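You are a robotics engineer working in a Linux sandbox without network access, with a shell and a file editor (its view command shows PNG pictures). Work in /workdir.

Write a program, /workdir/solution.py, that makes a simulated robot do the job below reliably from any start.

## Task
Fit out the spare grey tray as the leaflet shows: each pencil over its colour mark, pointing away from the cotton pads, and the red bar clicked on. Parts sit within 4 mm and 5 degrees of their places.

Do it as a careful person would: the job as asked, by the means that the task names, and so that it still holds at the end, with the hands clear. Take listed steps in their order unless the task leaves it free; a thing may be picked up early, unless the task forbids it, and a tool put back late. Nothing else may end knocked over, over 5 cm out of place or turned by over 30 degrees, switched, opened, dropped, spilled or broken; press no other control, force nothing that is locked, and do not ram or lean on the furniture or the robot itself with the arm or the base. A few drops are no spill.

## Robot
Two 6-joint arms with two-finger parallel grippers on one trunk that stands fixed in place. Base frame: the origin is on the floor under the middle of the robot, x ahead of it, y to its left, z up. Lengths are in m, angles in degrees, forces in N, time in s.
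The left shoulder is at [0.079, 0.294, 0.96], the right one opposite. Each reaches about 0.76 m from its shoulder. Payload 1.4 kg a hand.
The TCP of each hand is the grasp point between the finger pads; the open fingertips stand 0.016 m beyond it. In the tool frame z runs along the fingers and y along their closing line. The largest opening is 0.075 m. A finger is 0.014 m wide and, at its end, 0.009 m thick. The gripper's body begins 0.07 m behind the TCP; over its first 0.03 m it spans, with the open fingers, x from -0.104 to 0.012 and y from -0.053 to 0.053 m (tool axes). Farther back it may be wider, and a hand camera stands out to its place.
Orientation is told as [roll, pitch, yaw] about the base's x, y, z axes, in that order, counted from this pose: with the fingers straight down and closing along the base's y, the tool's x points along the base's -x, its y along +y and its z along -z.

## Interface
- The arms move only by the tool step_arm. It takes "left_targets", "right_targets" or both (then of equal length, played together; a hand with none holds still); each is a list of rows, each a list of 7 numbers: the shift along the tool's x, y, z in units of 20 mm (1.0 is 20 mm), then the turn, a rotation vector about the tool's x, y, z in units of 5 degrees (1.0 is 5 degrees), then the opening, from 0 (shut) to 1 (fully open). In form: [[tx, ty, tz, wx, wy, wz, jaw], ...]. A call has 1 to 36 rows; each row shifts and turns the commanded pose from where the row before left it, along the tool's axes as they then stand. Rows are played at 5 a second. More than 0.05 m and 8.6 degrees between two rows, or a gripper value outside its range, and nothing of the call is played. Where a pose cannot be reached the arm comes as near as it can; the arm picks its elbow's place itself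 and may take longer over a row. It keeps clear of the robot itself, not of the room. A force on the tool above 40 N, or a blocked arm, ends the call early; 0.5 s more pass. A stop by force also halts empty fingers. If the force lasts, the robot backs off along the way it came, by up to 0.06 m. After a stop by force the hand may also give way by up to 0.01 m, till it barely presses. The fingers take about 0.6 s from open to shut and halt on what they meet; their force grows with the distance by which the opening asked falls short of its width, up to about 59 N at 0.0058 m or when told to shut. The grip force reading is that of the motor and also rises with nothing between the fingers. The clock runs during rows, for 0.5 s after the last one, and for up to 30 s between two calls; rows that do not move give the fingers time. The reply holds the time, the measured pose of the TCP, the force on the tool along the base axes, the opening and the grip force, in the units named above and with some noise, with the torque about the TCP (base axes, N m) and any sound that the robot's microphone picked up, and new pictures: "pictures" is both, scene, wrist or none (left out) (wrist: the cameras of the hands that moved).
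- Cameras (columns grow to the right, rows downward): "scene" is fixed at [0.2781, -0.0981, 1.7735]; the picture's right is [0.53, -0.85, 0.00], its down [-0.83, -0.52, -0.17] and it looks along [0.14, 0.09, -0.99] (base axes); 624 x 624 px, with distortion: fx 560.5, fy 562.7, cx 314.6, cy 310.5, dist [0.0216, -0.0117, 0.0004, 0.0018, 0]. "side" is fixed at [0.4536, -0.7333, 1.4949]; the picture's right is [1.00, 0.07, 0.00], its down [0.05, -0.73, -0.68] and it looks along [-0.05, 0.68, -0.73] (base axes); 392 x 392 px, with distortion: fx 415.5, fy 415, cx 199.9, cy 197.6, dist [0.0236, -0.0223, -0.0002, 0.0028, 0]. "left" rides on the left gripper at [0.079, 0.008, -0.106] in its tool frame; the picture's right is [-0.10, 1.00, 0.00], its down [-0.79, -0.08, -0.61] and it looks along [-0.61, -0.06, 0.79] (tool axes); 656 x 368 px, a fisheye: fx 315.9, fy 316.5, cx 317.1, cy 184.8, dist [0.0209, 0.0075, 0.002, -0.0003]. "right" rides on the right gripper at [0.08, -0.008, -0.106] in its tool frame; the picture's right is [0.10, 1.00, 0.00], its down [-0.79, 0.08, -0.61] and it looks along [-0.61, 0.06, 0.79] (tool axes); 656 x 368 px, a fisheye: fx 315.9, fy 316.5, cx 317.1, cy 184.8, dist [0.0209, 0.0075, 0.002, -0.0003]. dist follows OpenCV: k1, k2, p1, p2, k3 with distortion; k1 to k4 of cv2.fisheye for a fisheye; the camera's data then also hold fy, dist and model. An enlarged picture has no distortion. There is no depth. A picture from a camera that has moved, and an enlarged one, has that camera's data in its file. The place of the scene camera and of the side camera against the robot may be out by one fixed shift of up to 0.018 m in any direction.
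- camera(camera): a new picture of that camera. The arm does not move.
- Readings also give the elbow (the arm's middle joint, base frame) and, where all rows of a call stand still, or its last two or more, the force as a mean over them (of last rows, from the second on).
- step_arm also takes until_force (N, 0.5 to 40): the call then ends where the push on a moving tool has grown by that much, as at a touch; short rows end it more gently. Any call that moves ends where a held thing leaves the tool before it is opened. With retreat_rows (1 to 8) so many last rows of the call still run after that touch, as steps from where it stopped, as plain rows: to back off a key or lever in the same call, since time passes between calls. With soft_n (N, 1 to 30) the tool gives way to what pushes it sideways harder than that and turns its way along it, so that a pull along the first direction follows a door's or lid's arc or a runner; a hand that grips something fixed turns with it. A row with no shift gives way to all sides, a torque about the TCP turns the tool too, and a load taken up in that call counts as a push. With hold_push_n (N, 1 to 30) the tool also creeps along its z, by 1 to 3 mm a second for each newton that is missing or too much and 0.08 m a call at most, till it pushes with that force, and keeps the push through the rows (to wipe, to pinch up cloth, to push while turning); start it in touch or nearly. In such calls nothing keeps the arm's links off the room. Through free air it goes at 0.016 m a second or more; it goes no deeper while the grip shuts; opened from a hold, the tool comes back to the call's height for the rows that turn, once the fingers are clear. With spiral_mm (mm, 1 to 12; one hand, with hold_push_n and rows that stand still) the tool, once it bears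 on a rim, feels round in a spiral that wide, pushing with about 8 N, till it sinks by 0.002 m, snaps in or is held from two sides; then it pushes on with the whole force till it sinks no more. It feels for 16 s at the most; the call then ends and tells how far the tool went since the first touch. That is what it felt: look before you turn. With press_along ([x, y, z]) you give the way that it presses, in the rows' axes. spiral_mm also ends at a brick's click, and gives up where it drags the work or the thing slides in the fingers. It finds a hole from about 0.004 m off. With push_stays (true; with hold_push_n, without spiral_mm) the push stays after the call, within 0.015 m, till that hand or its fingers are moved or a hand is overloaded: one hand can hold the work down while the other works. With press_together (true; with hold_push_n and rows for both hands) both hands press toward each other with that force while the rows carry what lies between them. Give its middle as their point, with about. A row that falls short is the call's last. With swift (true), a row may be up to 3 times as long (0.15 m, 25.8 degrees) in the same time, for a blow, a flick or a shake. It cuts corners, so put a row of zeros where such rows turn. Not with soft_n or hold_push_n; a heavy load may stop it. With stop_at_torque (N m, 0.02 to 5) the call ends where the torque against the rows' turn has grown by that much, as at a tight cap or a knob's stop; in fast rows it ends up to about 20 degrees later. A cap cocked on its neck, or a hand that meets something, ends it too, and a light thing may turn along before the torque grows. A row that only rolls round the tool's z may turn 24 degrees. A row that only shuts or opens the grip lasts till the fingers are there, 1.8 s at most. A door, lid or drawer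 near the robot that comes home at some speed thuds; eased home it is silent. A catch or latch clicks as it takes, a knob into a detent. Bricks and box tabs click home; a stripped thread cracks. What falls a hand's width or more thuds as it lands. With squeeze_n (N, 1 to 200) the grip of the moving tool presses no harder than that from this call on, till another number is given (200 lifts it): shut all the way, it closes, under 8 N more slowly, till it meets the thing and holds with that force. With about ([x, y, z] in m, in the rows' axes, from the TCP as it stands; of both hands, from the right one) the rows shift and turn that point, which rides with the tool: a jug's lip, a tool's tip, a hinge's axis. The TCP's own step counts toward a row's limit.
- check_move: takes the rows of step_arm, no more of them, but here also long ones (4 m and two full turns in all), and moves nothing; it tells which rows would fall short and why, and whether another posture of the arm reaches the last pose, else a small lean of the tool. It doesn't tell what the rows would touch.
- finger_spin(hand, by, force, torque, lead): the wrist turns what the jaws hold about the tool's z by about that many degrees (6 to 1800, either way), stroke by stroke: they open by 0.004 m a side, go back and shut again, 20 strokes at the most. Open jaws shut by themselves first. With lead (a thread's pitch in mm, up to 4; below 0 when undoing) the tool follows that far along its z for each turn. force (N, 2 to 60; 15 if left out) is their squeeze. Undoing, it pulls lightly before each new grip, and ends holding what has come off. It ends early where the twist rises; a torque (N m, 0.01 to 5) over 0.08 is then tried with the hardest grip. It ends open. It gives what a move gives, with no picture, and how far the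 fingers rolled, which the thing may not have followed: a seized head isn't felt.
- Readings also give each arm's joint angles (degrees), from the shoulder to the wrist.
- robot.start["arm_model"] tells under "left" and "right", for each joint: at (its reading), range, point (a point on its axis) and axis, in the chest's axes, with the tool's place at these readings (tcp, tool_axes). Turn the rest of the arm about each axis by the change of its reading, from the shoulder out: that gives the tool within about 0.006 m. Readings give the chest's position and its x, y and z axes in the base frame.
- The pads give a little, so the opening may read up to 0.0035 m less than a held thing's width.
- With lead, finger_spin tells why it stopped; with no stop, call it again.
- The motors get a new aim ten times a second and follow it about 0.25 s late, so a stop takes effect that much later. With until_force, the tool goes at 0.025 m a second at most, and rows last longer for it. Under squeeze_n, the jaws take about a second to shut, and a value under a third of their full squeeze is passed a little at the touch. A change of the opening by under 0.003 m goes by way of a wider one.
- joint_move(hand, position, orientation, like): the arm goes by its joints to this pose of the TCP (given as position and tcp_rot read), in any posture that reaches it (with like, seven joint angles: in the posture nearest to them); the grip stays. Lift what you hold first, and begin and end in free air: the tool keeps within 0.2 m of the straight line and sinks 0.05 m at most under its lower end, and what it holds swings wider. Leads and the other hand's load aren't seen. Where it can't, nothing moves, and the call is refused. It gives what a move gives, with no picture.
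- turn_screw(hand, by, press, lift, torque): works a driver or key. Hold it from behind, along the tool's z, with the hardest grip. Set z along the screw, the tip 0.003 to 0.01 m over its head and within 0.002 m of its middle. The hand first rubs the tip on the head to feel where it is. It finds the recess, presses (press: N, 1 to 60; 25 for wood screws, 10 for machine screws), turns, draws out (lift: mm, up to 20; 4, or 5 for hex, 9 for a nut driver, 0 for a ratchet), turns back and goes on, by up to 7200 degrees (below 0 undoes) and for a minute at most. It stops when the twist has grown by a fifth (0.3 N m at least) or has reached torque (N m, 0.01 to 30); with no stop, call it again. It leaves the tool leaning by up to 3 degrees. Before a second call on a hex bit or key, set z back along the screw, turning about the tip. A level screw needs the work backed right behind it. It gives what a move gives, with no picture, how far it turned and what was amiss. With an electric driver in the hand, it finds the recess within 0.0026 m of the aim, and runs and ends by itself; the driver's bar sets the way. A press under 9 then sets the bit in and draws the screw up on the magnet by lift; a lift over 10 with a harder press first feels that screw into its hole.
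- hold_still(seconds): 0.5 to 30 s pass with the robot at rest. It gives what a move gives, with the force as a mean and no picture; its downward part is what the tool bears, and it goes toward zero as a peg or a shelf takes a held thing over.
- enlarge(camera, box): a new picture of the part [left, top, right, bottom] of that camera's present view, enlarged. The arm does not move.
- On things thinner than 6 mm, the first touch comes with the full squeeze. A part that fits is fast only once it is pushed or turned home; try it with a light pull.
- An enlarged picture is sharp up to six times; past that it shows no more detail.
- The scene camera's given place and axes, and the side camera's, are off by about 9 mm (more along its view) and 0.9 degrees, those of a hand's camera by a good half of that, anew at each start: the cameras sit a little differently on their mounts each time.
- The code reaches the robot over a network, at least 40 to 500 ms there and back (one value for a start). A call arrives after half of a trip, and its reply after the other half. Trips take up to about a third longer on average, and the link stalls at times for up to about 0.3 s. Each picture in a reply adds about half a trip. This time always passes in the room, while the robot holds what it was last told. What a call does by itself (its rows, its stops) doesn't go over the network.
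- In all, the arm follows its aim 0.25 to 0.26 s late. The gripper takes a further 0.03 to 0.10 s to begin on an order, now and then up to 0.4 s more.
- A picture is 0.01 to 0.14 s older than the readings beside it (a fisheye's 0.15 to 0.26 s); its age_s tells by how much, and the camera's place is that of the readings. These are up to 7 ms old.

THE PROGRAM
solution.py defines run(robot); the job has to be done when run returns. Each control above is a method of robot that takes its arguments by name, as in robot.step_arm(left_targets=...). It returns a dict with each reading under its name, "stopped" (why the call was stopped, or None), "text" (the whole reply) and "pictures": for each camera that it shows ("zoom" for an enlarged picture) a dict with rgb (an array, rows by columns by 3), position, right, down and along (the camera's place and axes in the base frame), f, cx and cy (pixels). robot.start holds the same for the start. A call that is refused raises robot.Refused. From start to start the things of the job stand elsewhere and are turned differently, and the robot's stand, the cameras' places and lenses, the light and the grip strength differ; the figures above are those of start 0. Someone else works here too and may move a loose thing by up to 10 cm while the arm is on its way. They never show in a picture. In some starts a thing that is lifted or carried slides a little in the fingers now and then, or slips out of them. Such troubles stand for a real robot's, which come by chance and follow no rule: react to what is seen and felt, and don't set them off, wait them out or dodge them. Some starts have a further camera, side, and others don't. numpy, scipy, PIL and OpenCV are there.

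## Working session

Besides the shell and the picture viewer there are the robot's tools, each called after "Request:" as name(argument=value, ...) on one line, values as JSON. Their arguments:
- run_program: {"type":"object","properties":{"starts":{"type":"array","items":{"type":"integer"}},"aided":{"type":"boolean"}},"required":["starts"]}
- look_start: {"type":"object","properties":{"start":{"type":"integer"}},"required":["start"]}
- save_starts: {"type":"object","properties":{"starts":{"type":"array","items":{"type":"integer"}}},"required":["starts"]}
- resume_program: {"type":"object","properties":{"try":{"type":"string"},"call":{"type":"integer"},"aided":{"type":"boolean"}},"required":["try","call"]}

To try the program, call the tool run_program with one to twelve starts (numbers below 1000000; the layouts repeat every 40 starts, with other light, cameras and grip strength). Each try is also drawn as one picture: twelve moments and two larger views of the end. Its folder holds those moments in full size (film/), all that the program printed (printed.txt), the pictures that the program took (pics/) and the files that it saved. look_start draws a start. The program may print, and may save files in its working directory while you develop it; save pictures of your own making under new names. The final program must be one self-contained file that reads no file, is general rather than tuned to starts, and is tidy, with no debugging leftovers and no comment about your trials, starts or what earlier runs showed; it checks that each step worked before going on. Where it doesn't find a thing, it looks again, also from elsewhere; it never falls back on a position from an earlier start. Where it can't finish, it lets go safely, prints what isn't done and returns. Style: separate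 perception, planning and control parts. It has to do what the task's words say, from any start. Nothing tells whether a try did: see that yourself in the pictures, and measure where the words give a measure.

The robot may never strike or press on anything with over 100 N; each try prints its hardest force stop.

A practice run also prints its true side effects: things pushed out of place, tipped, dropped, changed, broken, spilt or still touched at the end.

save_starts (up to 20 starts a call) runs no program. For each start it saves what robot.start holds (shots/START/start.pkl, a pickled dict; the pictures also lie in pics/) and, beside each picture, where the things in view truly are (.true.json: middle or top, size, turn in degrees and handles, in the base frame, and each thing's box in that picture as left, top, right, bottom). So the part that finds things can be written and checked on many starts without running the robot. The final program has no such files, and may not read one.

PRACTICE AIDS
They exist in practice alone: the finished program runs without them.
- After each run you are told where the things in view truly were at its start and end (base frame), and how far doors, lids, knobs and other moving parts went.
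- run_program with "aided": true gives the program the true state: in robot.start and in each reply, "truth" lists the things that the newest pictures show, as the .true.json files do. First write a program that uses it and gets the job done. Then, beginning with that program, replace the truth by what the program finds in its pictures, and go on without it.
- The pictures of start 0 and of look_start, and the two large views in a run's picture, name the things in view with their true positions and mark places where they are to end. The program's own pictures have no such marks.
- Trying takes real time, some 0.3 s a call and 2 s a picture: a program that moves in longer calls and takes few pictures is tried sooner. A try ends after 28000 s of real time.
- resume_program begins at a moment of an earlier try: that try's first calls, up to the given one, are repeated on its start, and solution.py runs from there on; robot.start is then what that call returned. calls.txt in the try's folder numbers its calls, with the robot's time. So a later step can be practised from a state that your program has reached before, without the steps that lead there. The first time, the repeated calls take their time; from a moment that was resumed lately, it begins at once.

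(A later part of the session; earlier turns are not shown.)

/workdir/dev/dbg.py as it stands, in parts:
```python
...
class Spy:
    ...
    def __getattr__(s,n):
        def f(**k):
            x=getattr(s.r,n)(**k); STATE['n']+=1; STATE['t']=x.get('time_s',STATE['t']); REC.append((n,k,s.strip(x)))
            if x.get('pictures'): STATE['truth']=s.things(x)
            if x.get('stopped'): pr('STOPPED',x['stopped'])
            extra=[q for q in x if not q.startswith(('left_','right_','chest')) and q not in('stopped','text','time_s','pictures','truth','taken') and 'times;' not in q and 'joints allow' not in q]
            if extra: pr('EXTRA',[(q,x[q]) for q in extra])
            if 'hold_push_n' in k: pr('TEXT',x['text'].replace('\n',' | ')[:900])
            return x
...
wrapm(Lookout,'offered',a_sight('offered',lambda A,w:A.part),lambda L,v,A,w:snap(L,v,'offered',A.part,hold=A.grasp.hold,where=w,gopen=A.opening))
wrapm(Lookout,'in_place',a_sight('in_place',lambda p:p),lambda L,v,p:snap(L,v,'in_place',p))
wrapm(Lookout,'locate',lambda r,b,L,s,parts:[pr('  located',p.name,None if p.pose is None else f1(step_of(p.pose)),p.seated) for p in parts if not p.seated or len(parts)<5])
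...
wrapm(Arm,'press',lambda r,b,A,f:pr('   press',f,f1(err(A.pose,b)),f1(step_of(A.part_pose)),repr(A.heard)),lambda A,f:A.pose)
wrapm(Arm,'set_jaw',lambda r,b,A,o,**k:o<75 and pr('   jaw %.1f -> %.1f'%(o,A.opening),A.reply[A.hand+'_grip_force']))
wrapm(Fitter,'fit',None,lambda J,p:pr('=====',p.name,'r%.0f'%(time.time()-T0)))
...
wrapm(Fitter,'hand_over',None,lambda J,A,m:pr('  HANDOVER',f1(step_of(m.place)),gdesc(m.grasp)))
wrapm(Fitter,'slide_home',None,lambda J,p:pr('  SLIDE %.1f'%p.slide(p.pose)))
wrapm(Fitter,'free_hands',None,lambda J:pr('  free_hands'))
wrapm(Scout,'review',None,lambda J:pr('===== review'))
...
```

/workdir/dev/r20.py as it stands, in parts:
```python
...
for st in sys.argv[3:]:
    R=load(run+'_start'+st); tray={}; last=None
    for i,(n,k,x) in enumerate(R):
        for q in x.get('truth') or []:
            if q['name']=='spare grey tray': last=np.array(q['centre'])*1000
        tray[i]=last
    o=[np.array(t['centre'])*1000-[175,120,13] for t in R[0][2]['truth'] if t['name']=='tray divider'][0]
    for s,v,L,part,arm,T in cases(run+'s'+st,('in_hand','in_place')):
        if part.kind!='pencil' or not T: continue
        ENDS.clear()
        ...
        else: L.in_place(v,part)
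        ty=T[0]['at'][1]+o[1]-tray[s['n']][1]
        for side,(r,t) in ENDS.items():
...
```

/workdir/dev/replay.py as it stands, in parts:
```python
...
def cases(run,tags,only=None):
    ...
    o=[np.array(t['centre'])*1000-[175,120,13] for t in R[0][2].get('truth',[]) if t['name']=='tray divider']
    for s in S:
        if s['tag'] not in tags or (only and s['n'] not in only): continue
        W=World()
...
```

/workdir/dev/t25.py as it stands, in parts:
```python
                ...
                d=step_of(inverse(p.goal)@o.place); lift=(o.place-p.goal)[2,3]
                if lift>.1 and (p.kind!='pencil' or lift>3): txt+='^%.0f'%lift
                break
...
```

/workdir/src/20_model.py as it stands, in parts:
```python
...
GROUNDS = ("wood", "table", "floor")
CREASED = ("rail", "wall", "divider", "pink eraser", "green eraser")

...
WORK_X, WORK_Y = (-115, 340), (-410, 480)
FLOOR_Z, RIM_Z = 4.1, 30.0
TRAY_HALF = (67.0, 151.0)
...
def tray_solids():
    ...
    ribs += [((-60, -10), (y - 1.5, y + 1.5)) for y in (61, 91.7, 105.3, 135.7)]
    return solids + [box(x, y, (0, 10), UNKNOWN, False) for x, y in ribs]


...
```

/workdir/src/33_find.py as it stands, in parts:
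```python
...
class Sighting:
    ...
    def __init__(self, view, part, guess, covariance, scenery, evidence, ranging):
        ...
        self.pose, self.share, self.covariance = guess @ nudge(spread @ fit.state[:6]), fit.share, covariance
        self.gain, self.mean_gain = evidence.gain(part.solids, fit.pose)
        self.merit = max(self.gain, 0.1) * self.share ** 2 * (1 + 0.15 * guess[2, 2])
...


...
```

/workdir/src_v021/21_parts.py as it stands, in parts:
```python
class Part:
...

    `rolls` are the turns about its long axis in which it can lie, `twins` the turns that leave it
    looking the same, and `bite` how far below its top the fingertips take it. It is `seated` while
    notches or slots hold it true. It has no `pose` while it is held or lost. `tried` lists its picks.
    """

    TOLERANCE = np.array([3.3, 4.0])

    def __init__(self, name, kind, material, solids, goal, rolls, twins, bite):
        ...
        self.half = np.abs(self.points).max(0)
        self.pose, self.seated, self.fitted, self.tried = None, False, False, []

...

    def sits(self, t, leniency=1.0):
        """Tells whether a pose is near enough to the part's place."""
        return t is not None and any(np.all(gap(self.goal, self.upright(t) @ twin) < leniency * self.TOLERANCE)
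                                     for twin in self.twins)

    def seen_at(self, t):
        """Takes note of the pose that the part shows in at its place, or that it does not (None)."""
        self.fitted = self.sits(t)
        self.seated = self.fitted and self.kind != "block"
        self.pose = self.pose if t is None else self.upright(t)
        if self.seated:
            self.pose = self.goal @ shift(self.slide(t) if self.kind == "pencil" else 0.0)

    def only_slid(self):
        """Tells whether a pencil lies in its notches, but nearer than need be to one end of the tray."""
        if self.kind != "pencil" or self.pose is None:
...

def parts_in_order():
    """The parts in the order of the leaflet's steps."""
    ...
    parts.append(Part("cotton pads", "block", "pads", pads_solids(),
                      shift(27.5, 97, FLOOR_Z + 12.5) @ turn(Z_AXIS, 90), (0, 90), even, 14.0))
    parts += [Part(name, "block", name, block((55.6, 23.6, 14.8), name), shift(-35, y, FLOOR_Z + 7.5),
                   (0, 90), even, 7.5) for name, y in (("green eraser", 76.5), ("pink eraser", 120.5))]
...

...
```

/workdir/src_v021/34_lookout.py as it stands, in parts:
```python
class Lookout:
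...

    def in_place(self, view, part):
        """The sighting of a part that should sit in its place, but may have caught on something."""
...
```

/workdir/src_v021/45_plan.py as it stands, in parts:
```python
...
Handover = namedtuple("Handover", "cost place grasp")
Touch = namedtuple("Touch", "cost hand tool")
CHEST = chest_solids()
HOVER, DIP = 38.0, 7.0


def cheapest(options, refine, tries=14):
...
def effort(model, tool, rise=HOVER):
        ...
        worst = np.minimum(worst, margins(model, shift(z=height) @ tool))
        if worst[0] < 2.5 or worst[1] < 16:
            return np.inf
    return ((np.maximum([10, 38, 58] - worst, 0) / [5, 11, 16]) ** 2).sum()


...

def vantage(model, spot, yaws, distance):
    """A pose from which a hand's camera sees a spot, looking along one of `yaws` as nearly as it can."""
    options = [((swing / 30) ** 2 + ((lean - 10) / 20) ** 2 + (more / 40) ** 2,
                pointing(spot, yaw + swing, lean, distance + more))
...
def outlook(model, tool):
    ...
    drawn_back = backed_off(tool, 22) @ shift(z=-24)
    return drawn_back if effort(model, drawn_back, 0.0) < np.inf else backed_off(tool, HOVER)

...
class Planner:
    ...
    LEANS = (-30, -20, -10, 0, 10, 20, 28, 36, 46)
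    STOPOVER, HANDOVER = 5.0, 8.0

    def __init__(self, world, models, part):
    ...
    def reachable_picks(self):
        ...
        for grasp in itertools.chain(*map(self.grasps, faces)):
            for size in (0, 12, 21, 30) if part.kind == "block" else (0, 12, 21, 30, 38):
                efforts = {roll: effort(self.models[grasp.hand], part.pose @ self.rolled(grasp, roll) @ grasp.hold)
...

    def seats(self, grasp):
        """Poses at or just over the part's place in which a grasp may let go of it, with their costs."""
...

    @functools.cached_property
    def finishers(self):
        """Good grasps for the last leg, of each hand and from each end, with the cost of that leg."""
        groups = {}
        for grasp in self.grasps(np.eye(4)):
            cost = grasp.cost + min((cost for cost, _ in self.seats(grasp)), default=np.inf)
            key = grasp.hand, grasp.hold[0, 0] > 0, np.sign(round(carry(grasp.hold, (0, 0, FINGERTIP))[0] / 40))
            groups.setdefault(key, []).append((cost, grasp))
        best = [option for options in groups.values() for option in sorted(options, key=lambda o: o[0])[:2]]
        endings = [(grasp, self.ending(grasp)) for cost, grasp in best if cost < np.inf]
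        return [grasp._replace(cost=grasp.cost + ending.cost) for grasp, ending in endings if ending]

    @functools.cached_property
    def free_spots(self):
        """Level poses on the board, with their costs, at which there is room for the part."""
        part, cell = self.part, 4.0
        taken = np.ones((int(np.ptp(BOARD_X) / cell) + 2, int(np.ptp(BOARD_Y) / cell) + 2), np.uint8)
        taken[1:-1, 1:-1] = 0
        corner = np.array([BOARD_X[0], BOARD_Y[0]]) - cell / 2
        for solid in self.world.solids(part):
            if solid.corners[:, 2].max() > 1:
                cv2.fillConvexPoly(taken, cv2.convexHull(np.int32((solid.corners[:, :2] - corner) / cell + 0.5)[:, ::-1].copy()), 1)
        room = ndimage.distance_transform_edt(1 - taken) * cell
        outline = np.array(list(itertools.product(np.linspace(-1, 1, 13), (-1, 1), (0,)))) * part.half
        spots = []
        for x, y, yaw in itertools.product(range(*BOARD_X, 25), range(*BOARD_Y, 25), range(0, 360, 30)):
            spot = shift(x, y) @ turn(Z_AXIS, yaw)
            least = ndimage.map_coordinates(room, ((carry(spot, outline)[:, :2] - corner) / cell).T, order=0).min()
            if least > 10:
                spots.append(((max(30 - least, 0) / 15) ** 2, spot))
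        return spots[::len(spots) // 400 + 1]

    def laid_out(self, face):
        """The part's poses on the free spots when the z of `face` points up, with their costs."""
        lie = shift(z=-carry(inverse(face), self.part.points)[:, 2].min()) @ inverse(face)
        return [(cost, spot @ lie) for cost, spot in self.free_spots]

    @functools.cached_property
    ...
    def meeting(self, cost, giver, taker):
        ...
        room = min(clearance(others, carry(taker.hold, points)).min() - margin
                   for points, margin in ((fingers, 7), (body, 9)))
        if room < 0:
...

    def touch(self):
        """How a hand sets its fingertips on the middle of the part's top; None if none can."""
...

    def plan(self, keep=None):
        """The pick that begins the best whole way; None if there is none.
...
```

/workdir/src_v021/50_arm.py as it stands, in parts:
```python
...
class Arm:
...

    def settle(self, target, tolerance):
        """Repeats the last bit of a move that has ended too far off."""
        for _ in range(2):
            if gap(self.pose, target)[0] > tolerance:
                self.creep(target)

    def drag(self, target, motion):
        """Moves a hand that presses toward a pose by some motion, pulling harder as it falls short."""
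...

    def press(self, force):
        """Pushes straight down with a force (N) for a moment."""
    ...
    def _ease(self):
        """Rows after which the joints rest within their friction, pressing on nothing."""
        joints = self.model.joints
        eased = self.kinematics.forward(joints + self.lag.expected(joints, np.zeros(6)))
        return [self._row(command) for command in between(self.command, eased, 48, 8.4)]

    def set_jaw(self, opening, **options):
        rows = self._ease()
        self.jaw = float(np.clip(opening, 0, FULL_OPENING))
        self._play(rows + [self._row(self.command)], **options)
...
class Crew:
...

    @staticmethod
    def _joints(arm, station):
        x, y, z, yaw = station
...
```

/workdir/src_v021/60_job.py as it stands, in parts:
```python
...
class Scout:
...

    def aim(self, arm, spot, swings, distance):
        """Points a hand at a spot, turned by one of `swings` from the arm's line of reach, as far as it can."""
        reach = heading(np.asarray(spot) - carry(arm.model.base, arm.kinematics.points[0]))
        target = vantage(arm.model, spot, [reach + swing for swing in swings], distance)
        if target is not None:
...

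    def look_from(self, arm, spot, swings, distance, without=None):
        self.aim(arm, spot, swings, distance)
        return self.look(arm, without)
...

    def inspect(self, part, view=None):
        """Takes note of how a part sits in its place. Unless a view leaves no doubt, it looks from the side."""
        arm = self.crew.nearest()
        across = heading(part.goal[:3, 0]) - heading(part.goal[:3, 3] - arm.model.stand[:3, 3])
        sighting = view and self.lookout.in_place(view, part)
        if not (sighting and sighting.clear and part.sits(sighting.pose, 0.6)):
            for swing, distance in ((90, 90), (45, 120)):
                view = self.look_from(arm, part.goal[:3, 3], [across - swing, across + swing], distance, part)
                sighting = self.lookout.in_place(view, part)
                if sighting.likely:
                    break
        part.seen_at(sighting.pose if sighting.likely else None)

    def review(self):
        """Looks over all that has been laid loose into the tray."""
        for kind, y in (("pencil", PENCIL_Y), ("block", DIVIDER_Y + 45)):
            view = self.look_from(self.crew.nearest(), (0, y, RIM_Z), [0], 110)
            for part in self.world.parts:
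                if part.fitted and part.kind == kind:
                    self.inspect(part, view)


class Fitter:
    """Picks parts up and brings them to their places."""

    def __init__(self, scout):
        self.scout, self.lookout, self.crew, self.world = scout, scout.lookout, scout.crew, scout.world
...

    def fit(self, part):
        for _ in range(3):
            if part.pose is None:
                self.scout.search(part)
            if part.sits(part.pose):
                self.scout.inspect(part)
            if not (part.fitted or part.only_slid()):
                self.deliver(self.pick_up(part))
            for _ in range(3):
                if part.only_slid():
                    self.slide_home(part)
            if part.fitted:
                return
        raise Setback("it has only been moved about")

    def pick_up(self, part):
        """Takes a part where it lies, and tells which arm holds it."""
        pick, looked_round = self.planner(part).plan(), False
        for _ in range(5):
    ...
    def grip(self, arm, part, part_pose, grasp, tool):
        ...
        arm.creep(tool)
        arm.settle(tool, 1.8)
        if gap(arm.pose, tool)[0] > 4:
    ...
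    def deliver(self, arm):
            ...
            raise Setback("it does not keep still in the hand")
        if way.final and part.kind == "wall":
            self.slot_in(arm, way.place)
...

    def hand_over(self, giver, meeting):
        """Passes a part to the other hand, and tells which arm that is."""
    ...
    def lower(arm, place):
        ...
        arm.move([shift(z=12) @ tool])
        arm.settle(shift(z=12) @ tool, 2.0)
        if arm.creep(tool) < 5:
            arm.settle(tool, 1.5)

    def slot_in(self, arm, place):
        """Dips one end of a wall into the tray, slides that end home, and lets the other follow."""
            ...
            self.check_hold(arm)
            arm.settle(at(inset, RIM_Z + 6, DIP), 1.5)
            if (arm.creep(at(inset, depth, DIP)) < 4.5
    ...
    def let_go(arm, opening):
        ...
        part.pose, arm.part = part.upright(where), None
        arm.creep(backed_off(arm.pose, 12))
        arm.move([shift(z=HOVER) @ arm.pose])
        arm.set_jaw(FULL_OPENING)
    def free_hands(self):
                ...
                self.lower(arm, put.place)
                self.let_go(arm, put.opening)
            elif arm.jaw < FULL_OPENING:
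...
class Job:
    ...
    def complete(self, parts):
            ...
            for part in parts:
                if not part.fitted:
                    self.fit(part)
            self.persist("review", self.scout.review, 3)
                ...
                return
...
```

View /workdir/v/a.png

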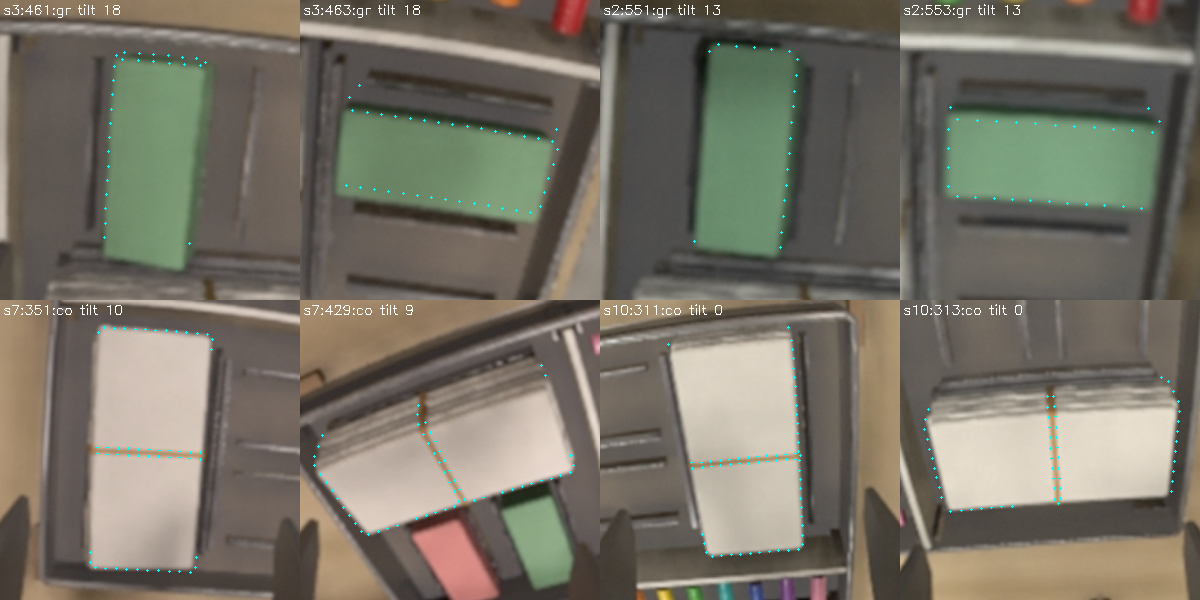

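```bash
cd /workdir && python - <<'E'
p='src/20_model.py'; s=open(p).read()
s=s.replace('''return solids + [box(x, y, (0, 10), UNKNOWN, False) for x, y in ribs]''','''return solids + [box(x, y, (0, RIB_Z), "wall", False) for x, y in ribs]''')
s=s.replace('FLOOR_Z, RIM_Z = 4.1, 30.0','FLOOR_Z, RIB_Z, RIM_Z = 4.1, 10.0, 30.0')
s=s.replace('''CREASED = ("rail", "wall", "divider", "pink eraser", "green eraser")''','''CREASED = ("rail", "wall", "divider", "pads", "pink eraser", "green eraser")''')
open(p,'w').write(s)
p='src/33_find.py'; s=open(p).read()
s=s.replace('''        self.gain, self.mean_gain = evidence.gain(part.solids, fit.pose)''','''        self.doubt = spread @ np.linalg.inv(fit.information)[:6, :6] @ spread.T
        self.gain, self.mean_gain = evidence.gain(part.solids, fit.pose)''')
open(p,'w').write(s)
p='src/34_lookout.py'; s=open(p).read()
a=s.index('    def in_place')
s=s[:a]+'''    def in_place(self, view, part, earlier=None):
        """The sighting of a part that should sit in its place, but may have caught on something.

        How a block is tilted shows only with an `earlier` sighting from another side.
        """
        spread = (2.0, 6.0) if part.kind == "block" else (0.6, 1.0)
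        guesses = [(part.goal, lying_spread(part.goal, 2, *spread, 2))]
        if part.kind == "block" and earlier and earlier.likely:
            guesses = [(earlier.pose, earlier.doubt + lying_spread(earlier.pose, 0.5, 0.5, 1.0, 0.5))]
        if part.kind in ("wall", "block"):
            guesses += [self.world.lying(part, part.goal @ shift(x, y)) for x, y in ((-6, 0), (6, 0), (0, -4), (0, 4))]
        return sight(view, part, guesses, self.world.solids(part) + view.hand)
'''
open(p,'w').write(s)
E
python dev/build.py; cat > dev/r25.py <<'E'
exec(open('/workdir/dev/replay.py').read())
for st in sys.argv[2:]:
    prev={}
    for s,v,L,part,arm,T in cases(sys.argv[1]+'s'+st,('in_place',)):
        if part.kind!='block' or not T: continue
        e=prev.get(part.name); e=e[1] if e and s['n']-e[0]==2 else None
        r=L.in_place(v,part,e); prev[part.name]=(s['n'],r)
        if e: print(st,s['n'],part.name[:4],'tilt',T[0]['tilt'],'| 1st',f1(step_of(inverse(part.goal)@e.pose)[2:5]),'| 2nd %.2f'%r.share,f1(step_of(inverse(part.goal)@r.pose)),'err',f1(part.goal[:3,:3].T@terr(T,r.pose)[0]),flush=True)
E
(python dev/r25.py 022 1 2 3 5 7 > /tmp/a.txt & python dev/r25.py 022 8 9 10 12 14 >/tmp/b.txt; wait) 2>&1 | tail -3; cat /tmp/a.txt /tmp/b.txt
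```

```text
2397 lines
1 386 cott tilt 0 | 1st (-2.9 -0.4 1.0) | 2nd 0.89 (-2.3 -0.5 -1.5 -0.2 0.5 -0.2) err (0.3 -1.0 0.9)
1 407 gree tilt 0 | 1st (-1.2 -1.5 1.7) | 2nd 1.00 (0.0 0.5 -1.2 -0.8 0.9 0.4) err (1.0 0.0 0.6)
1 426 pink tilt 0 | 1st (-0.2 0.2 0.8) | 2nd 0.97 (0.8 0.5 -1.1 0.0 0.7 0.4) err (0.2 -0.0 0.5)
1 438 cott tilt 0 | 1st (-2.3 1.4 1.4) | 2nd 0.88 (-2.5 -0.6 -1.5 0.4 0.5 -0.6) err (0.5 -0.9 0.9)
1 490 cott tilt 0 | 1st (-1.9 0.5 2.3) | 2nd 0.86 (-2.6 -1.5 -1.5 0.1 1.0 -0.9) err (0.6 1.0 0.9)
1 531 cott tilt 0 | 1st (-1.5 -0.4 2.6) | 2nd 0.92 (-2.5 -2.0 -1.8 -0.2 0.9 -0.8) err (0.5 0.5 1.2)
2 553 gree tilt 13 | 1st (-0.1 2.2 -0.0) | 2nd 0.84 (-0.3 -1.2 -0.1 2.6 -0.4 -0.4) err (1.3 1.7 2.5)
2 572 pink tilt 0 | 1st (-0.0 0.3 -0.4) | 2nd 1.00 (-0.2 -0.3 -0.0 0.2 0.1 -1.2) err (1.2 0.8 -0.6)
2 584 cott tilt 0 | 1st (-2.8 0.5 1.5) | 2nd 0.92 (-2.0 1.3 -2.2 1.9 0.8 -0.9) err (1.0 -0.8 1.6)
2 622 cott tilt 0 | 1st (-2.9 0.6 1.5) | 2nd 0.92 (-2.0 1.5 -2.2 1.8 0.9 -0.8) err (1.0 -0.0 1.6)
3 417 cott tilt 0 | 1st (-1.8 0.0 1.1) | 2nd 0.96 (-2.1 0.2 -1.6 0.1 0.8 0.1) err (-0.9 1.3 1.0)
3 463 gree tilt 18 | 1st (-0.6 -0.2 0.5) | 2nd 1.00 (1.9 2.5 1.6 17.2 -0.8 -0.6) err (-0.9 -0.0 1.8)
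3 518 pink tilt 0 | 1st (-0.4 -1.0 2.0) | 2nd 1.00 (-0.2 0.6 -1.3 -1.3 1.2 0.3) err (-0.8 0.9 0.7)
3 530 gree tilt 17 | 1st (0.1 13.0 -0.4) | 2nd 1.00 (2.0 0.1 0.9 14.8 0.2 0.2) err (-1.0 1.4 2.5)
3 582 gree tilt 17 | 1st (0.6 13.2 0.4) | 2nd 0.97 (1.7 2.0 1.0 13.8 0.5 0.5) err (-0.7 0.5 2.4)
5 305 cott tilt 0 | 1st (-3.5 0.2 1.9) | 2nd 0.91 (1.0 -1.9 -2.7 0.3 0.6 -0.6) err (-1.0 1.4 2.1)
5 324 gree tilt 0 | 1st (-0.5 2.3 1.8) | 2nd 1.00 (-0.2 -0.9 -1.5 -0.0 -0.3 -0.3) err (-0.8 -0.6 0.9)
5 344 pink tilt 0 | 1st (-0.7 1.5 1.4) | 2nd 0.97 (-1.0 -2.2 -1.2 0.6 -0.3 -0.3) err (-0.0 -0.3 0.6)
5 352 cott tilt 0 | 1st (-0.7 -3.2 3.1) | 2nd 0.87 (0.3 -1.0 -1.2 0.2 2.1 -2.0) err (-0.3 0.5 0.6)
5 385 cott tilt 0 | 1st (-0.2 -3.3 2.9) | 2nd 0.83 (0.4 -0.8 -0.8 0.4 2.2 -1.9) err (-0.4 0.3 0.2)
7 372 gree tilt 0 | 1st (-0.7 0.4 -3.0) | 2nd 0.92 (-2.5 -0.2 -0.8 1.3 -0.9 0.1) err (0.5 0.7 0.2)
7 421 pink tilt 0 | 1st (0.0 1.5 -0.6) | 2nd 0.88 (-0.5 -1.7 -0.7 0.9 -0.2 0.9) err (-0.5 1.2 0.1)
7 429 cott tilt 9 | 1st (0.5 -10.8 1.9) | 2nd 0.82 (1.3 -2.6 1.3 -9.8 0.9 0.2) err (0.7 1.1 2.1)
7 443 cott tilt 9 | 1st (0.7 -10.5 1.9) | 2nd 0.82 (1.1 -2.5 1.4 -9.6 1.1 0.1) err (0.9 1.0 2.0)
7 457 cott tilt 9 | 1st (0.3 -9.5 1.7) | 2nd 0.84 (1.1 -2.5 1.4 -9.5 0.9 0.2) err (0.9 1.0 2.0)
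9 341 cott tilt 0 | 1st (-2.8 -0.5 0.5) | 2nd 0.90 (-2.3 -0.7 -1.8 -0.8 -0.1 -0.1) err (0.3 2.2 1.2)
9 364 gree tilt 0 | 1st (-1.9 -2.3 1.7) | 2nd 0.97 (-2.0 0.4 -1.3 -1.3 0.1 0.3) err (-1.0 0.1 0.7)
9 385 pink tilt 0 | 1st (-0.2 0.9 0.6) | 2nd 0.95 (2.6 -1.3 -0.8 -0.4 -0.1 -0.2) err (-2.6 0.8 0.2)
9 399 pink tilt 0 | 1st (-0.1 -0.4 -0.8) | 2nd 0.95 (2.3 -1.1 -1.0 -0.3 -0.8 -0.7) err (-2.3 0.6 0.4)
9 433 cott tilt 0 | 1st (-2.0 0.7 2.0) | 2nd 0.88 (-1.2 -1.2 -1.6 -0.3 0.7 -0.8) err (0.2 1.7 1.0)
10 287 cott tilt 0 | 1st (-2.6 -0.4 1.0) | 2nd 0.90 (-2.2 0.8 -1.8 -0.6 0.2 -0.2) err (-0.8 0.7 1.2)
10 313 cott tilt 0 | 1st (-2.7 -0.4 -1.5) | 2nd 0.78 (1.6 2.1 -2.1 0.4 -0.8 0.2) err (0.4 0.4 1.5)
10 332 cott tilt 0 | 1st (-1.7 0.4 -1.7) | 2nd 0.86 (1.0 0.8 -2.1 0.4 -0.4 0.4) err (0.0 0.7 1.5)
10 358 gree tilt 0 | 1st (-1.1 -3.2 -0.8) | 2nd 0.95 (0.1 0.3 -1.3 -1.2 -0.4 0.2) err (-0.1 0.2 0.7)
10 379 pink tilt 0 | 1st (-0.5 2.8 0.5) | 2nd 0.97 (0.6 -0.2 -1.4 1.6 0.2 0.1) err (0.4 -0.3 0.8)
10 393 cott tilt 0 | 1st (-1.5 0.3 2.5) | 2nd 0.94 (1.2 0.7 -1.8 -0.4 1.1 -0.5) err (-0.2 0.8 1.2)
10 435 cott tilt 0 | 1st (-1.3 0.1 2.6) | 2nd 0.94 (1.4 0.6 -1.9 -0.4 1.0 -0.5) err (-0.4 0.9 1.3)
12 678 gree tilt 0 | 1st (-0.9 0.1 -0.3) | 2nd 0.05 (-6.0 -0.2 15.2 -0.0 30.3 -0.3) err (4.0 -1.3 -15.8)
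12 741 pink tilt 15 | 1st (0.0 4.2 -0.7) | 2nd 0.66 (0.0 2.8 1.7 -5.4 0.1 -0.1) err (-2.0 -6.3 0.7)
12 757 gree tilt 0 | 1st (-0.1 -0.8 0.4) | 2nd 0.06 (-5.7 0.8 13.8 -0.0 27.2 0.1) err (4.7 -2.3 -14.4)
12 912 gree tilt 0 | 1st (-1.2 -0.0 -2.6) | 2nd 0.16 (-6.7 -1.9 16.7 0.1 33.4 -0.8) err (4.7 0.4 -17.3)
12 1033 cott tilt 0 | 1st (-1.7 -0.0 -2.2) | 2nd 0.52 (-0.2 -0.0 1.1 -10.4 -0.2 0.1) err (-1.8 0.5 -1.7)
```

```bash
cd /workdir && cat > dev/r26.py <<'E'
exec(open('/workdir/dev/replay.py').read())
for st in sys.argv[2:]:
    out=[]
    for s,v,L,part,arm,T in cases(sys.argv[1]+'s'+st,('track','in_hand')):
        if part.kind!='block' or not T: continue
        if s['tag']=='track':
            ok=L.track(v,part); P=part.pose; last=f1(P[:3,:3].T@terr(T,P)[0]) if ok else 'no'
        else:
            h=L.in_hand(v,arm)
            if h is None: out.append('None'); continue
            P=arm.pose@inverse(h); P0=arm.pose@inverse(s['hold']); F=P[:3,:3]*np.sign(-(arm.pose[:3,0]@P[:3,0]))*[1,1,0]+np.diag([0,0,1.])
            out.append('%d %s trk%s prior%s now%s'%(s['n'],part.name[:2],last,f1(F.T@terr(T,P0)[0]),f1(F.T@terr(T,P)[0])))
    print(st,'\n  '.join(out[:4]),flush=True)
E
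(python dev/r26.py 022 1 2 3 5 > /tmp/a.txt & python dev/r26.py 022 7 9 10 >/tmp/b.txt; wait) 2>&1 | tail -3; cat /tmp/a.txt /tmp/b.txt; python dev/r24.py 022s2:551:gr 022s2:553:gr 022s12:741:pi 022s12:1033:co
```

```text
1 375 co trk(-2.4 -0.4 0.5) prior(2.8 -0.5 -0.2) now(1.3 -0.3 -1.1)
  396 gr trk(0.5 -0.1 -0.1) prior(1.3 0.7 1.9) now(0.9 0.7 2.0)
  417 pi trk(1.7 -0.6 0.2) prior(2.9 0.8 1.7) now(2.1 0.9 1.4)
2 494 co trk(-0.9 0.3 1.0) prior(1.0 -0.5 3.1) now(-0.4 -0.5 2.7)
  511 gr trk(0.1 -1.3 0.1) prior(-0.7 1.5 1.5) now(-0.5 1.7 1.5)
  528 gr trk(-0.2 -1.5 0.3) prior(-0.0 1.4 1.2) now(0.4 1.6 1.2)
  544 gr trk(-0.8 -1.8 -0.3) prior(1.1 1.2 0.3) now(0.6 1.3 0.5)
3 408 co trk(-1.0 1.3 -0.1) prior(-1.2 0.3 2.4) now(-2.0 0.4 2.0)
  432 co trk(0.3 1.4 1.0) prior(0.6 -0.8 1.5) now(-0.4 -0.9 1.5)
  452 gr trk(0.2 0.9 -0.2) prior(-1.3 1.4 -2.8) now(0.8 1.6 -1.8)
  475 pi trk(0.0 -1.8 0.2) prior(1.2 1.7 -0.5) now(1.1 1.2 -0.8)
5 294 co trk(-0.3 -0.3 0.6) prior(0.8 0.6 -1.6) now(0.4 0.8 -0.8)
  315 gr trk(0.2 -0.5 1.4) prior(0.7 -0.4 3.0) now(-1.5 -0.3 2.4)
  334 pi trk(-0.0 0.1 0.0) prior(0.2 -1.5 1.7) now(-1.7 -1.4 1.3)
7 343 co trk(-0.4 -0.6 0.1) prior(-3.0 -1.7 0.2) now(-0.3 -0.8 0.3)
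  363 gr trk(-1.1 0.7 -0.7) prior(-1.5 0.6 0.2) now(-1.6 0.8 0.3)
  384 pi trk(0.5 -1.0 0.2) prior(-1.8 -0.3 -0.8) now(-1.0 -0.2 -0.6)
  412 pi trk(0.4 1.9 -0.0) prior(-1.7 0.8 -0.1) now(-1.1 0.8 -0.0)
9 332 co trk(1.5 -0.6 0.7) prior(-1.6 2.1 2.5) now(-3.0 2.1 1.4)
  351 gr trk(0.3 0.2 0.8) prior(-2.3 0.8 2.4) now(-2.5 0.7 1.7)
  374 pi trk(-0.7 0.5 0.1) prior(-1.6 -0.3 1.6) now(-1.8 -0.2 1.5)
10 276 co trk(-0.1 0.1 0.3) prior(0.2 0.0 2.6) now(-1.9 0.1 1.0)
  300 co trk(-0.2 0.1 1.1) prior(0.4 -0.4 1.1) now(-1.1 -0.3 0.8)
  323 co trk(0.4 0.0 0.7) prior(1.3 -0.4 1.6) now(-0.8 -0.4 0.7)
  346 gr trk(0.1 -0.4 -0.2) prior(-0.4 -0.6 -0.3) now(-0.9 -0.4 -0.1)
```

View /workdir/v/a.png

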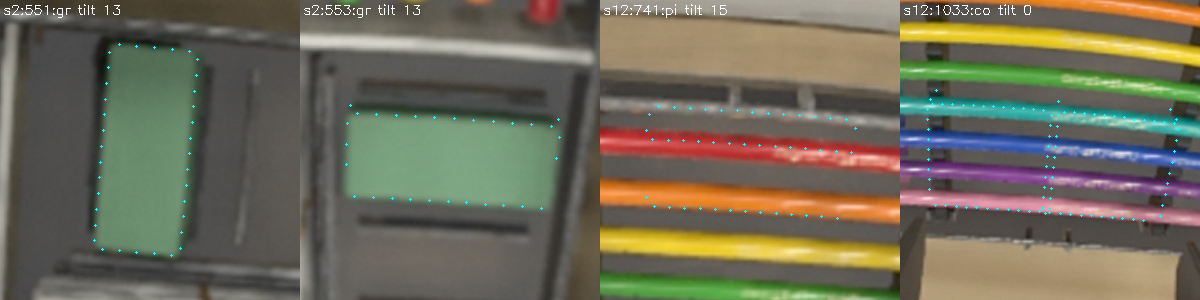

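```bash
cd /workdir && ls runs/022_start12/pics | sed -n '1,3p;$p'; ls runs/022_start12/pics | wc -l; ls runs/022_start3/pics | wc -l; python - <<'E'
p='dev/replay.py'; s=open(p).read()
s=s.replace('''    for s in S:
''','''    tray={}; last=None
    for i,(n,k,x) in enumerate(R):
        for q in x.get('truth') or []:
            if q['name']=='spare grey tray': last=np.r_[np.array(q['centre'][:2])*1000,748]
        tray[i]=last
    for s in S:
        o=[tray[s['n']]]
''')
open(p,'w').write(s)
p='dev/dbg.py'; s=open(p).read()
s=s.replace('''            if x.get('pictures'): STATE['truth']=s.things(x)
''','''            if x.get('pictures'):
                STATE['truth']=s.things(x)
                for t in STATE['truth']:
                    if t['name']=='spare grey tray': STATE['origin']=np.r_[np.array(t['centre'][:2])*1000,748]
''')
open(p,'w').write(s)
E
sed -i "s/ty=T\[0\]\['at'\]\[1\]+o\[1\]-tray\[s\['n'\]\]\[1\]/ty=T[0]['at'][1]/" dev/r20.py
(python dev/r26.py 022 1 2 3 5 > /tmp/a.txt & python dev/r26.py 022 7 9 10 >/tmp/b.txt; wait) 2>&1 | tail -3; cat /tmp/a.txt /tmp/b.txt | sed 's/.*now//' | tr '\n' ' '
```

```text
000_left.json
000_left.png
000_right.json
994_right.png
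466
246
(1.3 0.7 -1.1) (-0.1 0.7 2.0) (1.1 0.9 1.4) (-1.4 0.5 2.7) (-0.1 0.3 1.5) (0.0 0.2 1.2) (-0.4 0.3 0.5) (-2.0 -0.6 2.0) (-0.4 0.1 1.5) (1.8 1.6 -1.8) (0.3 1.7 -0.8) (1.4 -0.2 -0.8) (-1.5 0.7 2.4) (-1.7 -0.4 1.3) (-1.3 -0.8 0.3) (-1.6 -0.2 0.3) (-0.1 0.3 -0.6) (-0.1 -0.2 -0.0) (-3.0 0.1 1.4) (-1.5 0.7 1.7) (-0.8 -0.2 1.5) (-0.9 0.1 1.0) (-2.1 -0.3 0.8) (-0.8 -0.4 0.7) (-0.9 -0.4 -0.1) 
```

```bash
cd /workdir && python - <<'E'
def edit(p,pairs):
    s=open(p).read()
    for a,b in pairs:
        if isinstance(a,tuple):
            i=s.index(a[0]); j=s.index(a[1],i); s=s[:i]+b+s[j:]
        else:
            assert s.count(a)==1,(p,a,s.count(a)); s=s.replace(a,b)
    open(p,'w').write(s)
open('dev/ed.py','w').write('''def edit(p,pairs):
    p='/workdir/'+p; s=open(p).read()
    for a,b in pairs:
        if isinstance(a,tuple):
            i=s.index(a[0]); j=s.index(a[1],i) if a[1] else len(s); s=s[:i]+b+s[j:]
        else:
            assert s.count(a)==1,(p,a,s.count(a)); s=s.replace(a,b)
    open(p,'w').write(s)
''')
edit('src/21_parts.py',[
('''It is `seated` while
    notches or slots hold it true. It has no `pose` while it is held or lost. `tried` lists its picks.
''','''It is `seated` while
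    notches or slots hold it true. It has no `pose` while it is held or lost. `tried` lists its picks.
    It is `fitted` once it has been seen in its place, or else `left` as near to it as it can be brought.
'''),
('np.array([3.3, 4.0])','np.array([3.3, 4.5])'),
('self.pose, self.seated, self.fitted, self.tried = None, False, False, []','self.pose, self.tried = None, []\n        self.seated = self.fitted = self.left = False'),
(('    def sits(self','    def seen_at'),'''    def sits(self, t, leniency=1.0):
        """Tells whether a pose is near enough to the part's place, below which it cannot truly be."""
        if t is None:
            return False
        t = shift(z=max(self.goal[2, 3] - t[2, 3], 0)) @ self.upright(t)
        return any(np.all(gap(self.goal, t @ twin) < leniency * self.TOLERANCE) for twin in self.twins)

'''),
(('        if self.seated:\n','def parts_in_order'),'''        if self.seated:
            self.pose = self.goal @ shift(carry(inverse(self.goal), t[:3, 3])[0] * (self.kind == "pencil"))


'''),
('shift(27.5, 97, FLOOR_Z + 12.5)','shift(27.5, 97, FLOOR_Z + 12.2)'),
('shift(-35, y, FLOOR_Z + 7.5)','shift(-35, y, FLOOR_Z + 7.2)'),
])
edit('src/45_plan.py',[
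('Touch = namedtuple("Touch", "cost hand tool")\n',''),
('HOVER, DIP = 38.0, 7.0\n','HOVER, DIP = 38.0, 7.0\nLAST_RESORT = 25.0\n'),
('''        if worst[0] < 2.5 or worst[1] < 16:
            return np.inf
    return ((np.maximum([10, 38, 58] - worst, 0) / [5, 11, 16]) ** 2).sum()
''','''        if worst[0] < 0.8 or worst[1] < 10:
            return np.inf
    marginal = worst[0] < 2.5 or worst[1] < 16
    return ((np.maximum([10, 38, 58] - worst, 0) / [5, 11, 16]) ** 2).sum() + LAST_RESORT * marginal
'''),
('def vantage(model, spot, yaws, distance):','def vantage(model, spot, yaws, distance, slant):'),
('''looking along one of `yaws` as nearly as it can."""''','''leaning by `slant` along one of `yaws` if it can."""'''),
('((lean - 10) / 20) ** 2 + (more','((lean - slant) / 20) ** 2 + (more'),
('effort(model, drawn_back, 0.0) < np.inf','effort(model, drawn_back, 0.0) < LAST_RESORT'),
('''for size in (0, 12, 21, 30) if part.kind == "block" else (0, 12, 21, 30, 38):''','''for size in self.ROLLS[:{"block": 4, "pencil": 6}.get(part.kind, 5)]:'''),
('''    STOPOVER, HANDOVER = 5.0, 8.0
''','''    ROLLS = (0, 12, 21, 30, 38, 46)
    STOPOVER, HANDOVER = 5.0, 8.0
'''),
(('    def seats(self','    @functools.cached_property\n    def finishers'),'''    @functools.cached_property
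    def tilts(self):
        """Turns, with their costs, out of which the part falls into its place: a roll, or one end up."""
        part = self.part
        if part.kind == "pencil":
            return [((roll / 25) ** 2, turn(X_AXIS, roll)) for roll in (0, 14, -14, 26, -26)]
        raised = [(0.8 + angle / 15, pivot(part.half * (end, 0, -1), Y_AXIS, end * angle))
                  for end in (-1, 1) for angle in (10, 20) if part.kind == "block"]
        return [(0.0, np.eye(4))] + [(cost, tilt) for cost, tilt in raised
                                     if clearance(self.obstacles, carry(part.goal @ tilt, part.points)).min() > 1]

    def seats(self, grasp):
        """Poses at the part's place in which a grasp may let go of it, with their costs."""
        part, model = self.part, self.models[grasp.hand]
        for twin, (awkward, tilt) in itertools.product(part.twins, self.tilts):
            seat = part.goal @ tilt @ twin
            if (seat @ grasp.hold)[2, 2] < -0.65 and abs(grasp.hold[0, 1]) < 0.5:
                cost = awkward + effort(model, seat @ grasp.hold)
                if part.kind == "wall" and cost < np.inf:
                    cost = max(cost, effort(model, dipped(part, seat, grasp.hold, 3, RIM_Z, DIP), 0.0))
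                if cost < np.inf:
                    yield cost, seat

    def ending(self, grasp):
        """How a grasp best lets go of the part at its place, or just over it; None if it cannot."""
        opening = grasp.width + (4.0 if self.part.kind == "pencil" else 7.0)
        if self.part.kind == "pencil":
            offsets = [(0.4 * abs(aside) + 0.15 * lift, shift(aside, 0, lift))
                       for aside in (0, 2, -2) for lift in (0, 2.5, 5, 8, 11, 15)]
        else:
            lifts = (0, 1.5, 3, 5, 8, 12, 17) if self.part.kind == "block" else (0, 1.5, 3, 5)
            offsets = [(0.6 * lift, shift(z=lift)) for lift in lifts]
        options = [(cost + more, offset @ seat) for cost, seat in self.seats(grasp) for more, offset in offsets]
        return cheapest(options, lambda cost, place: Put(
            cost + crowding(self.obstacles, place @ grasp.hold, opening), place, opening, True), 5)

'''),
('((fingers, 7), (body, 9))','((fingers, 4), (body, 7))'),
(('    def touch(self','    def plan(self'),''),
])
edit('src/50_arm.py',[
(('    def settle(self','    def press(self'),'''    def settle(self, target, tolerance):
        """Repeats the last bit of a move that has ended too far off along one of the board's axes."""
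        for _ in range(3):
            if np.any(np.abs(self.pose - target)[:3, 3] > tolerance):
                self.creep(target)

'''),
(('        joints = self.model.joints\n        eased','    def set_jaw'),'''        joints = self.model.joints
        middle = joints + self.lag.expected(joints, np.zeros(6))
        band = 0.5 * np.abs(joints + self.lag.expected(joints, np.ones(6)) - middle)
        eased = np.clip(self.kinematics.solve(self.command), middle - band, middle + band)
        return [self._row(command) for command in between(self.command, self.kinematics.forward(eased), 48, 8.4)]

'''),
])
edit('src/60_job.py',[
('def aim(self, arm, spot, swings, distance):','def aim(self, arm, spot, swings, distance, slant=10):'),
('for swing in swings], distance)','for swing in swings], distance, slant)'),
('''    def look_from(self, arm, spot, swings, distance, without=None):
        self.aim(arm, spot, swings, distance)''','''    def look_from(self, arm, spot, swings, distance, without=None, slant=10):
        self.aim(arm, spot, swings, distance, slant)'''),
(('    def inspect(self','class Fitter'),'''    def inspect(self, part, view=None):
        """Takes note of how a part sits in its place. Unless a view leaves no doubt, it looks from the side."""
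        arm, block = self.crew.nearest(), part.kind == "block"
        along = heading(part.goal[:3, 0]) - heading(part.goal[:3, 3] - arm.model.stand[:3, 3])
        sightings = [s for s in [view and self.lookout.in_place(view, part)] if s and s.likely]
        settled = sightings and not block and sightings[0].clear and part.sits(sightings[0].pose, 0.6)
        wanted = 2 if block else len(sightings) + (not settled)
        for swing, distance in ((90, 90), (40, 110), (150, 100)):
            if len(sightings) < wanted:
                view = self.look_from(arm, part.goal[:3, 3], [along - swing, along + swing], distance, part,
                                      slant=25 if block else 10)
                sightings += [s for s in [self.lookout.in_place(view, part, *sightings[-1:])] if s.likely]
        part.seen_at(sightings[-1].pose if sightings else None)

    def review(self):
        """Looks over all that has been laid loose into the tray, and more closely where it seems to have moved."""
        for kind, y in (("pencil", PENCIL_Y), ("block", DIVIDER_Y + 45)):
            view = self.look_from(self.crew.nearest(), (0, y, RIM_Z), [0], 110)
            for part in self.world.parts:
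                if part.fitted and part.kind == kind:
                    sighting = self.lookout.in_place(view, part)
                    if not (sighting.likely and part.sits(sighting.pose)):
                        self.inspect(part)


'''),
(('    def fit(self, part):\n        for _ in range(3):','    def pick_up'),'''    def fit(self, part):
        """Brings a part to its place. One that is nearly there, and cannot be taken again, is left."""
        for _ in range(3):
            if part.pose is None:
                self.scout.search(part)
            if part.sits(part.pose, 3):
                self.scout.inspect(part)
            if part.fitted:
                return
            if part.sits(part.pose, 3) and (len(part.tried) > 3 or self.planner(part).plan() is None):
                part.left = True
                return
            self.deliver(self.pick_up(part))
            if part.fitted:
                return
        raise Setback("it has only been moved about")

'''),
('arm.settle(tool, 1.8)','arm.settle(tool, 1.5)'),
(('        if way.final and part.kind == "wall":','    def hand_over'),'''        settings = {"wall": self.slot_in, "pencil": self.lay, "block": self.nest, "bar": self.click_on}
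        (settings[part.kind] if way.final else self.lower)(arm, way.place)
        self.let_go(arm, way)
        if way.final and part.kind == "bar":
            part.seen_at(part.goal)
        elif way.final:
            self.scout.inspect(part, None if part.kind == "wall" else self.scout.look(arm, part))
            if not part.fitted:
                raise Setback("it does not sit in its place")

'''),
(('        arm.settle(shift(z=12) @ tool, 2.0)','    def slot_in'),'''        arm.settle(shift(z=12) @ tool, 1.8)
        if arm.creep(tool) < 5:
            arm.settle(tool, 1.5)

    def lay(self, arm, place):
        """Brings a pencil over its notches, and corrects its place along them by a last look."""
        self.lower(arm, place)
        self.check_hold(arm)
        arm.settle(place @ arm.grasp.hold, (1.8, 0.9, 2.0))

    def nest(self, arm, place):
        """Lowers a block between the ribs of its pocket, a little aside each time that it catches on one."""
        axes = np.abs(arm.part.goal[:3, :3])
        for aside in (0, 0, 1.5, -1.5):
            aim = place @ shift(y=aside)
            arm.move([shift(z=10) @ aim @ arm.grasp.hold], 6)
            self.check_hold(arm)
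            arm.settle(shift(z=10) @ aim @ arm.grasp.hold, axes @ (1.5, 0.9, 2.0))
            if arm.creep(shift(z=-1.5) @ aim @ arm.grasp.hold) < 3.6:
                arm.settle(shift(z=0.5) @ aim @ arm.grasp.hold, axes @ (1.3, 4.0, 3.5))
                return
        raise Setback("it does not go down into its pocket")

'''),
('arm.settle(at(inset, RIM_Z + 6, DIP), 1.5)','arm.settle(at(inset, RIM_Z + 6, DIP), 1.3)'),
(('    @staticmethod\n    def let_go','        arm.creep(backed_off(arm.pose, 12))\n        arm.move([shift(z=HOVER)'),'''    def let_go(self, arm, put):
        part, where = arm.part, arm.part_pose
        arm.set_jaw(put.opening)
        part.pose, arm.part = part.upright(where if put.final else self.world.resting(part, levelled(where))), None
'''),
('self.let_go(arm, put.opening)','self.let_go(arm, put)'),
('''                if not part.fitted:
                    self.fit(part)''','''                if not (part.fitted or part.left):
                    self.fit(part)'''),
('if all(part.fitted for part in parts):','if all(part.fitted or part.left for part in parts):'),
])
edit('dev/dbg.py',[
("wrapm(Fitter,'slide_home',None,lambda J,p:pr('  SLIDE %.1f'%p.slide(p.pose)))\n","wrapm(Fitter,'nest',None,lambda J,A,t:pr('  nest',f1(step_of(inverse(A.part.goal)@t))))\n"),
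("a_sight('in_place',lambda p:p),lambda L,v,p:snap","a_sight('in_place',lambda p,*a:p),lambda L,v,p,*a:snap"),
("wrapm(Fitter,'free_hands'","wrapm(Part,'seen_at',lambda r,b,p,t:pr('  SEEN',p.name,p.fitted,t is not None and f1(step_of(inverse(p.goal)@p.upright(t))),t is not None and true_off(p,p.goal).replace('-est','')))\nwrapm(Fitter,'free_hands'"),
("wrapm(Arm,'set_jaw',lambda r,b,A,o,**k:o<75 and pr('   jaw %.1f -> %.1f'%(o,A.opening),A.reply[A.hand+'_grip_force']))","wrapm(Arm,'set_jaw',lambda r,b,A,o,**k:o<75 and pr('   jaw %.1f -> %.1f'%(o,A.opening),A.reply[A.hand+'_grip_force'],f1((A.pose-b)[:3,3])),lambda A,o,**k:A.pose)"),
])
E
cat dev/err.py; python dev/build.py; sed -i "s/if lift>.1 and (p.kind!='pencil' or lift>3): txt+='^%.0f'%lift/lift=carry(o.place,p.points)[:,2].min()-carry(p.goal,p.points)[:,2].min(); pit=np.degrees(np.arcsin(o.place[2,0])); txt+='^%.0f'%lift*bool(lift>.3 and p.kind!='pencil')+'p%.0f'%pit*bool(abs(pit)>1)/" dev/t25.py; (python dev/t25.py 0 2 3 5 7 8 9 > /tmp/a.txt 2>&1 &  python dev/t25.py 10 11 12 13 14 16 > /tmp/b.txt 2>&1; wait); cat /tmp/a.txt /tmp/b.txt
```

```text
# deliberate placing errors, to exercise the corrections
_lower=Fitter.lower; DONE=set()
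def lower(arm,place):
    p=arm.part; k=int(abs(STATE['origin'][0]*7+STATE['origin'][1])) if STATE['origin'] is not None else 0
    if p.name not in DONE and gap(place,p.goal)[0]<20:
        DONE.add(p.name); d=None
        if p.material in ('blue','red'): d=(0,4.5 if (k+len(p.name))%2 else -4.0)
        if p.kind=='bar': d=[(3.5,0),(0,2.5),(-2,0),(0,-1.5),(2,1),(0,3.5)][k%6]
        if d: pr('  ERR',d); place=shift(*d)@place
    _lower(arm,place)
Fitter.lower=staticmethod(lower)
2387 lines
0 [356. -95.] di2 fi2 se0 pi4 pu2 bl2 tu3 gr2 ye2 or2 re4 co0 gr1^2 pi2p-10 re3 40s
2 [256. -95.] di5 fi5 se18H pi3 pu2 bl2 tu4 gr2 ye5 or5 re6 co0 gr12^8p10 pi12^8p10 re3 47s
3 [306.  55.] di1 fi4 se7S0 pi3 pu2 bl2 tu2 gr2 ye2 or2 re3 co1 gr5^2 pi5^2 re7S0 36s
5 [356. -95.] di2 fi0 se18H pi4 pu2 bl2 tu3 gr2 ye2 or2 re4 co0 gr1^2 pi1^2 re1 35s
7 [ 256. -145.] di5 fi2 se7S2 pi3 pu2 bl3 tu3 gr3 ye5 or6 re6 co7 gr13^17p-10 pi12^12p10 re3 44s
8 [256.   5.] di4 fi2 se7 pi3 pu2 bl2 tu2 gr2 ye5 or4 re6 co12 gr13^8p10 pi18S13^12p10 re2 42s
9 [356.   5.] di0 fi2 se5 pi3 pu2 bl2 tu2 gr2 ye2 or2 re3 co1 gr4p10 pi3p-10 re0 23s
10 [406. -45.] di2 fi1 se1 pi4 pu2 bl3 tu2 gr2 ye2 or2 re4 co1 gr1^2 pi2p-10 re11 40s
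11 [406.  55.] di1 fi1 se11 pi3 pu2 bl3 tu2 gr2 ye2 or2 re3 co3p10 gr3p-10 pi4p10 re2 33s
12 [356. -45.] di1 fi0 se7 pi3 pu2 bl2 tu2 gr2 ye2 or2 re3 co1 gr2^2 pi21H^1 re0 29s
13 [306. -95.] di4 fi13 se7 pi3 pu2 bl2 tu3 gr2 ye2 or2 re3 co0 gr2p10 pi2p10 re6S0 38s
14 [256. -45.] di4 fi3 se4 pi3 pu2 bl2 tu2 gr2 ye5 or4 re6 co0 gr12^8p10 pi12^8p-10 re14H^2 45s
16 [406.   5.] di1 fi8 se2 pi3 pu2 bl3 tu2 gr2 ye2 or2 re3 co2 gr2p-10 pi2p10 re1 27s
```

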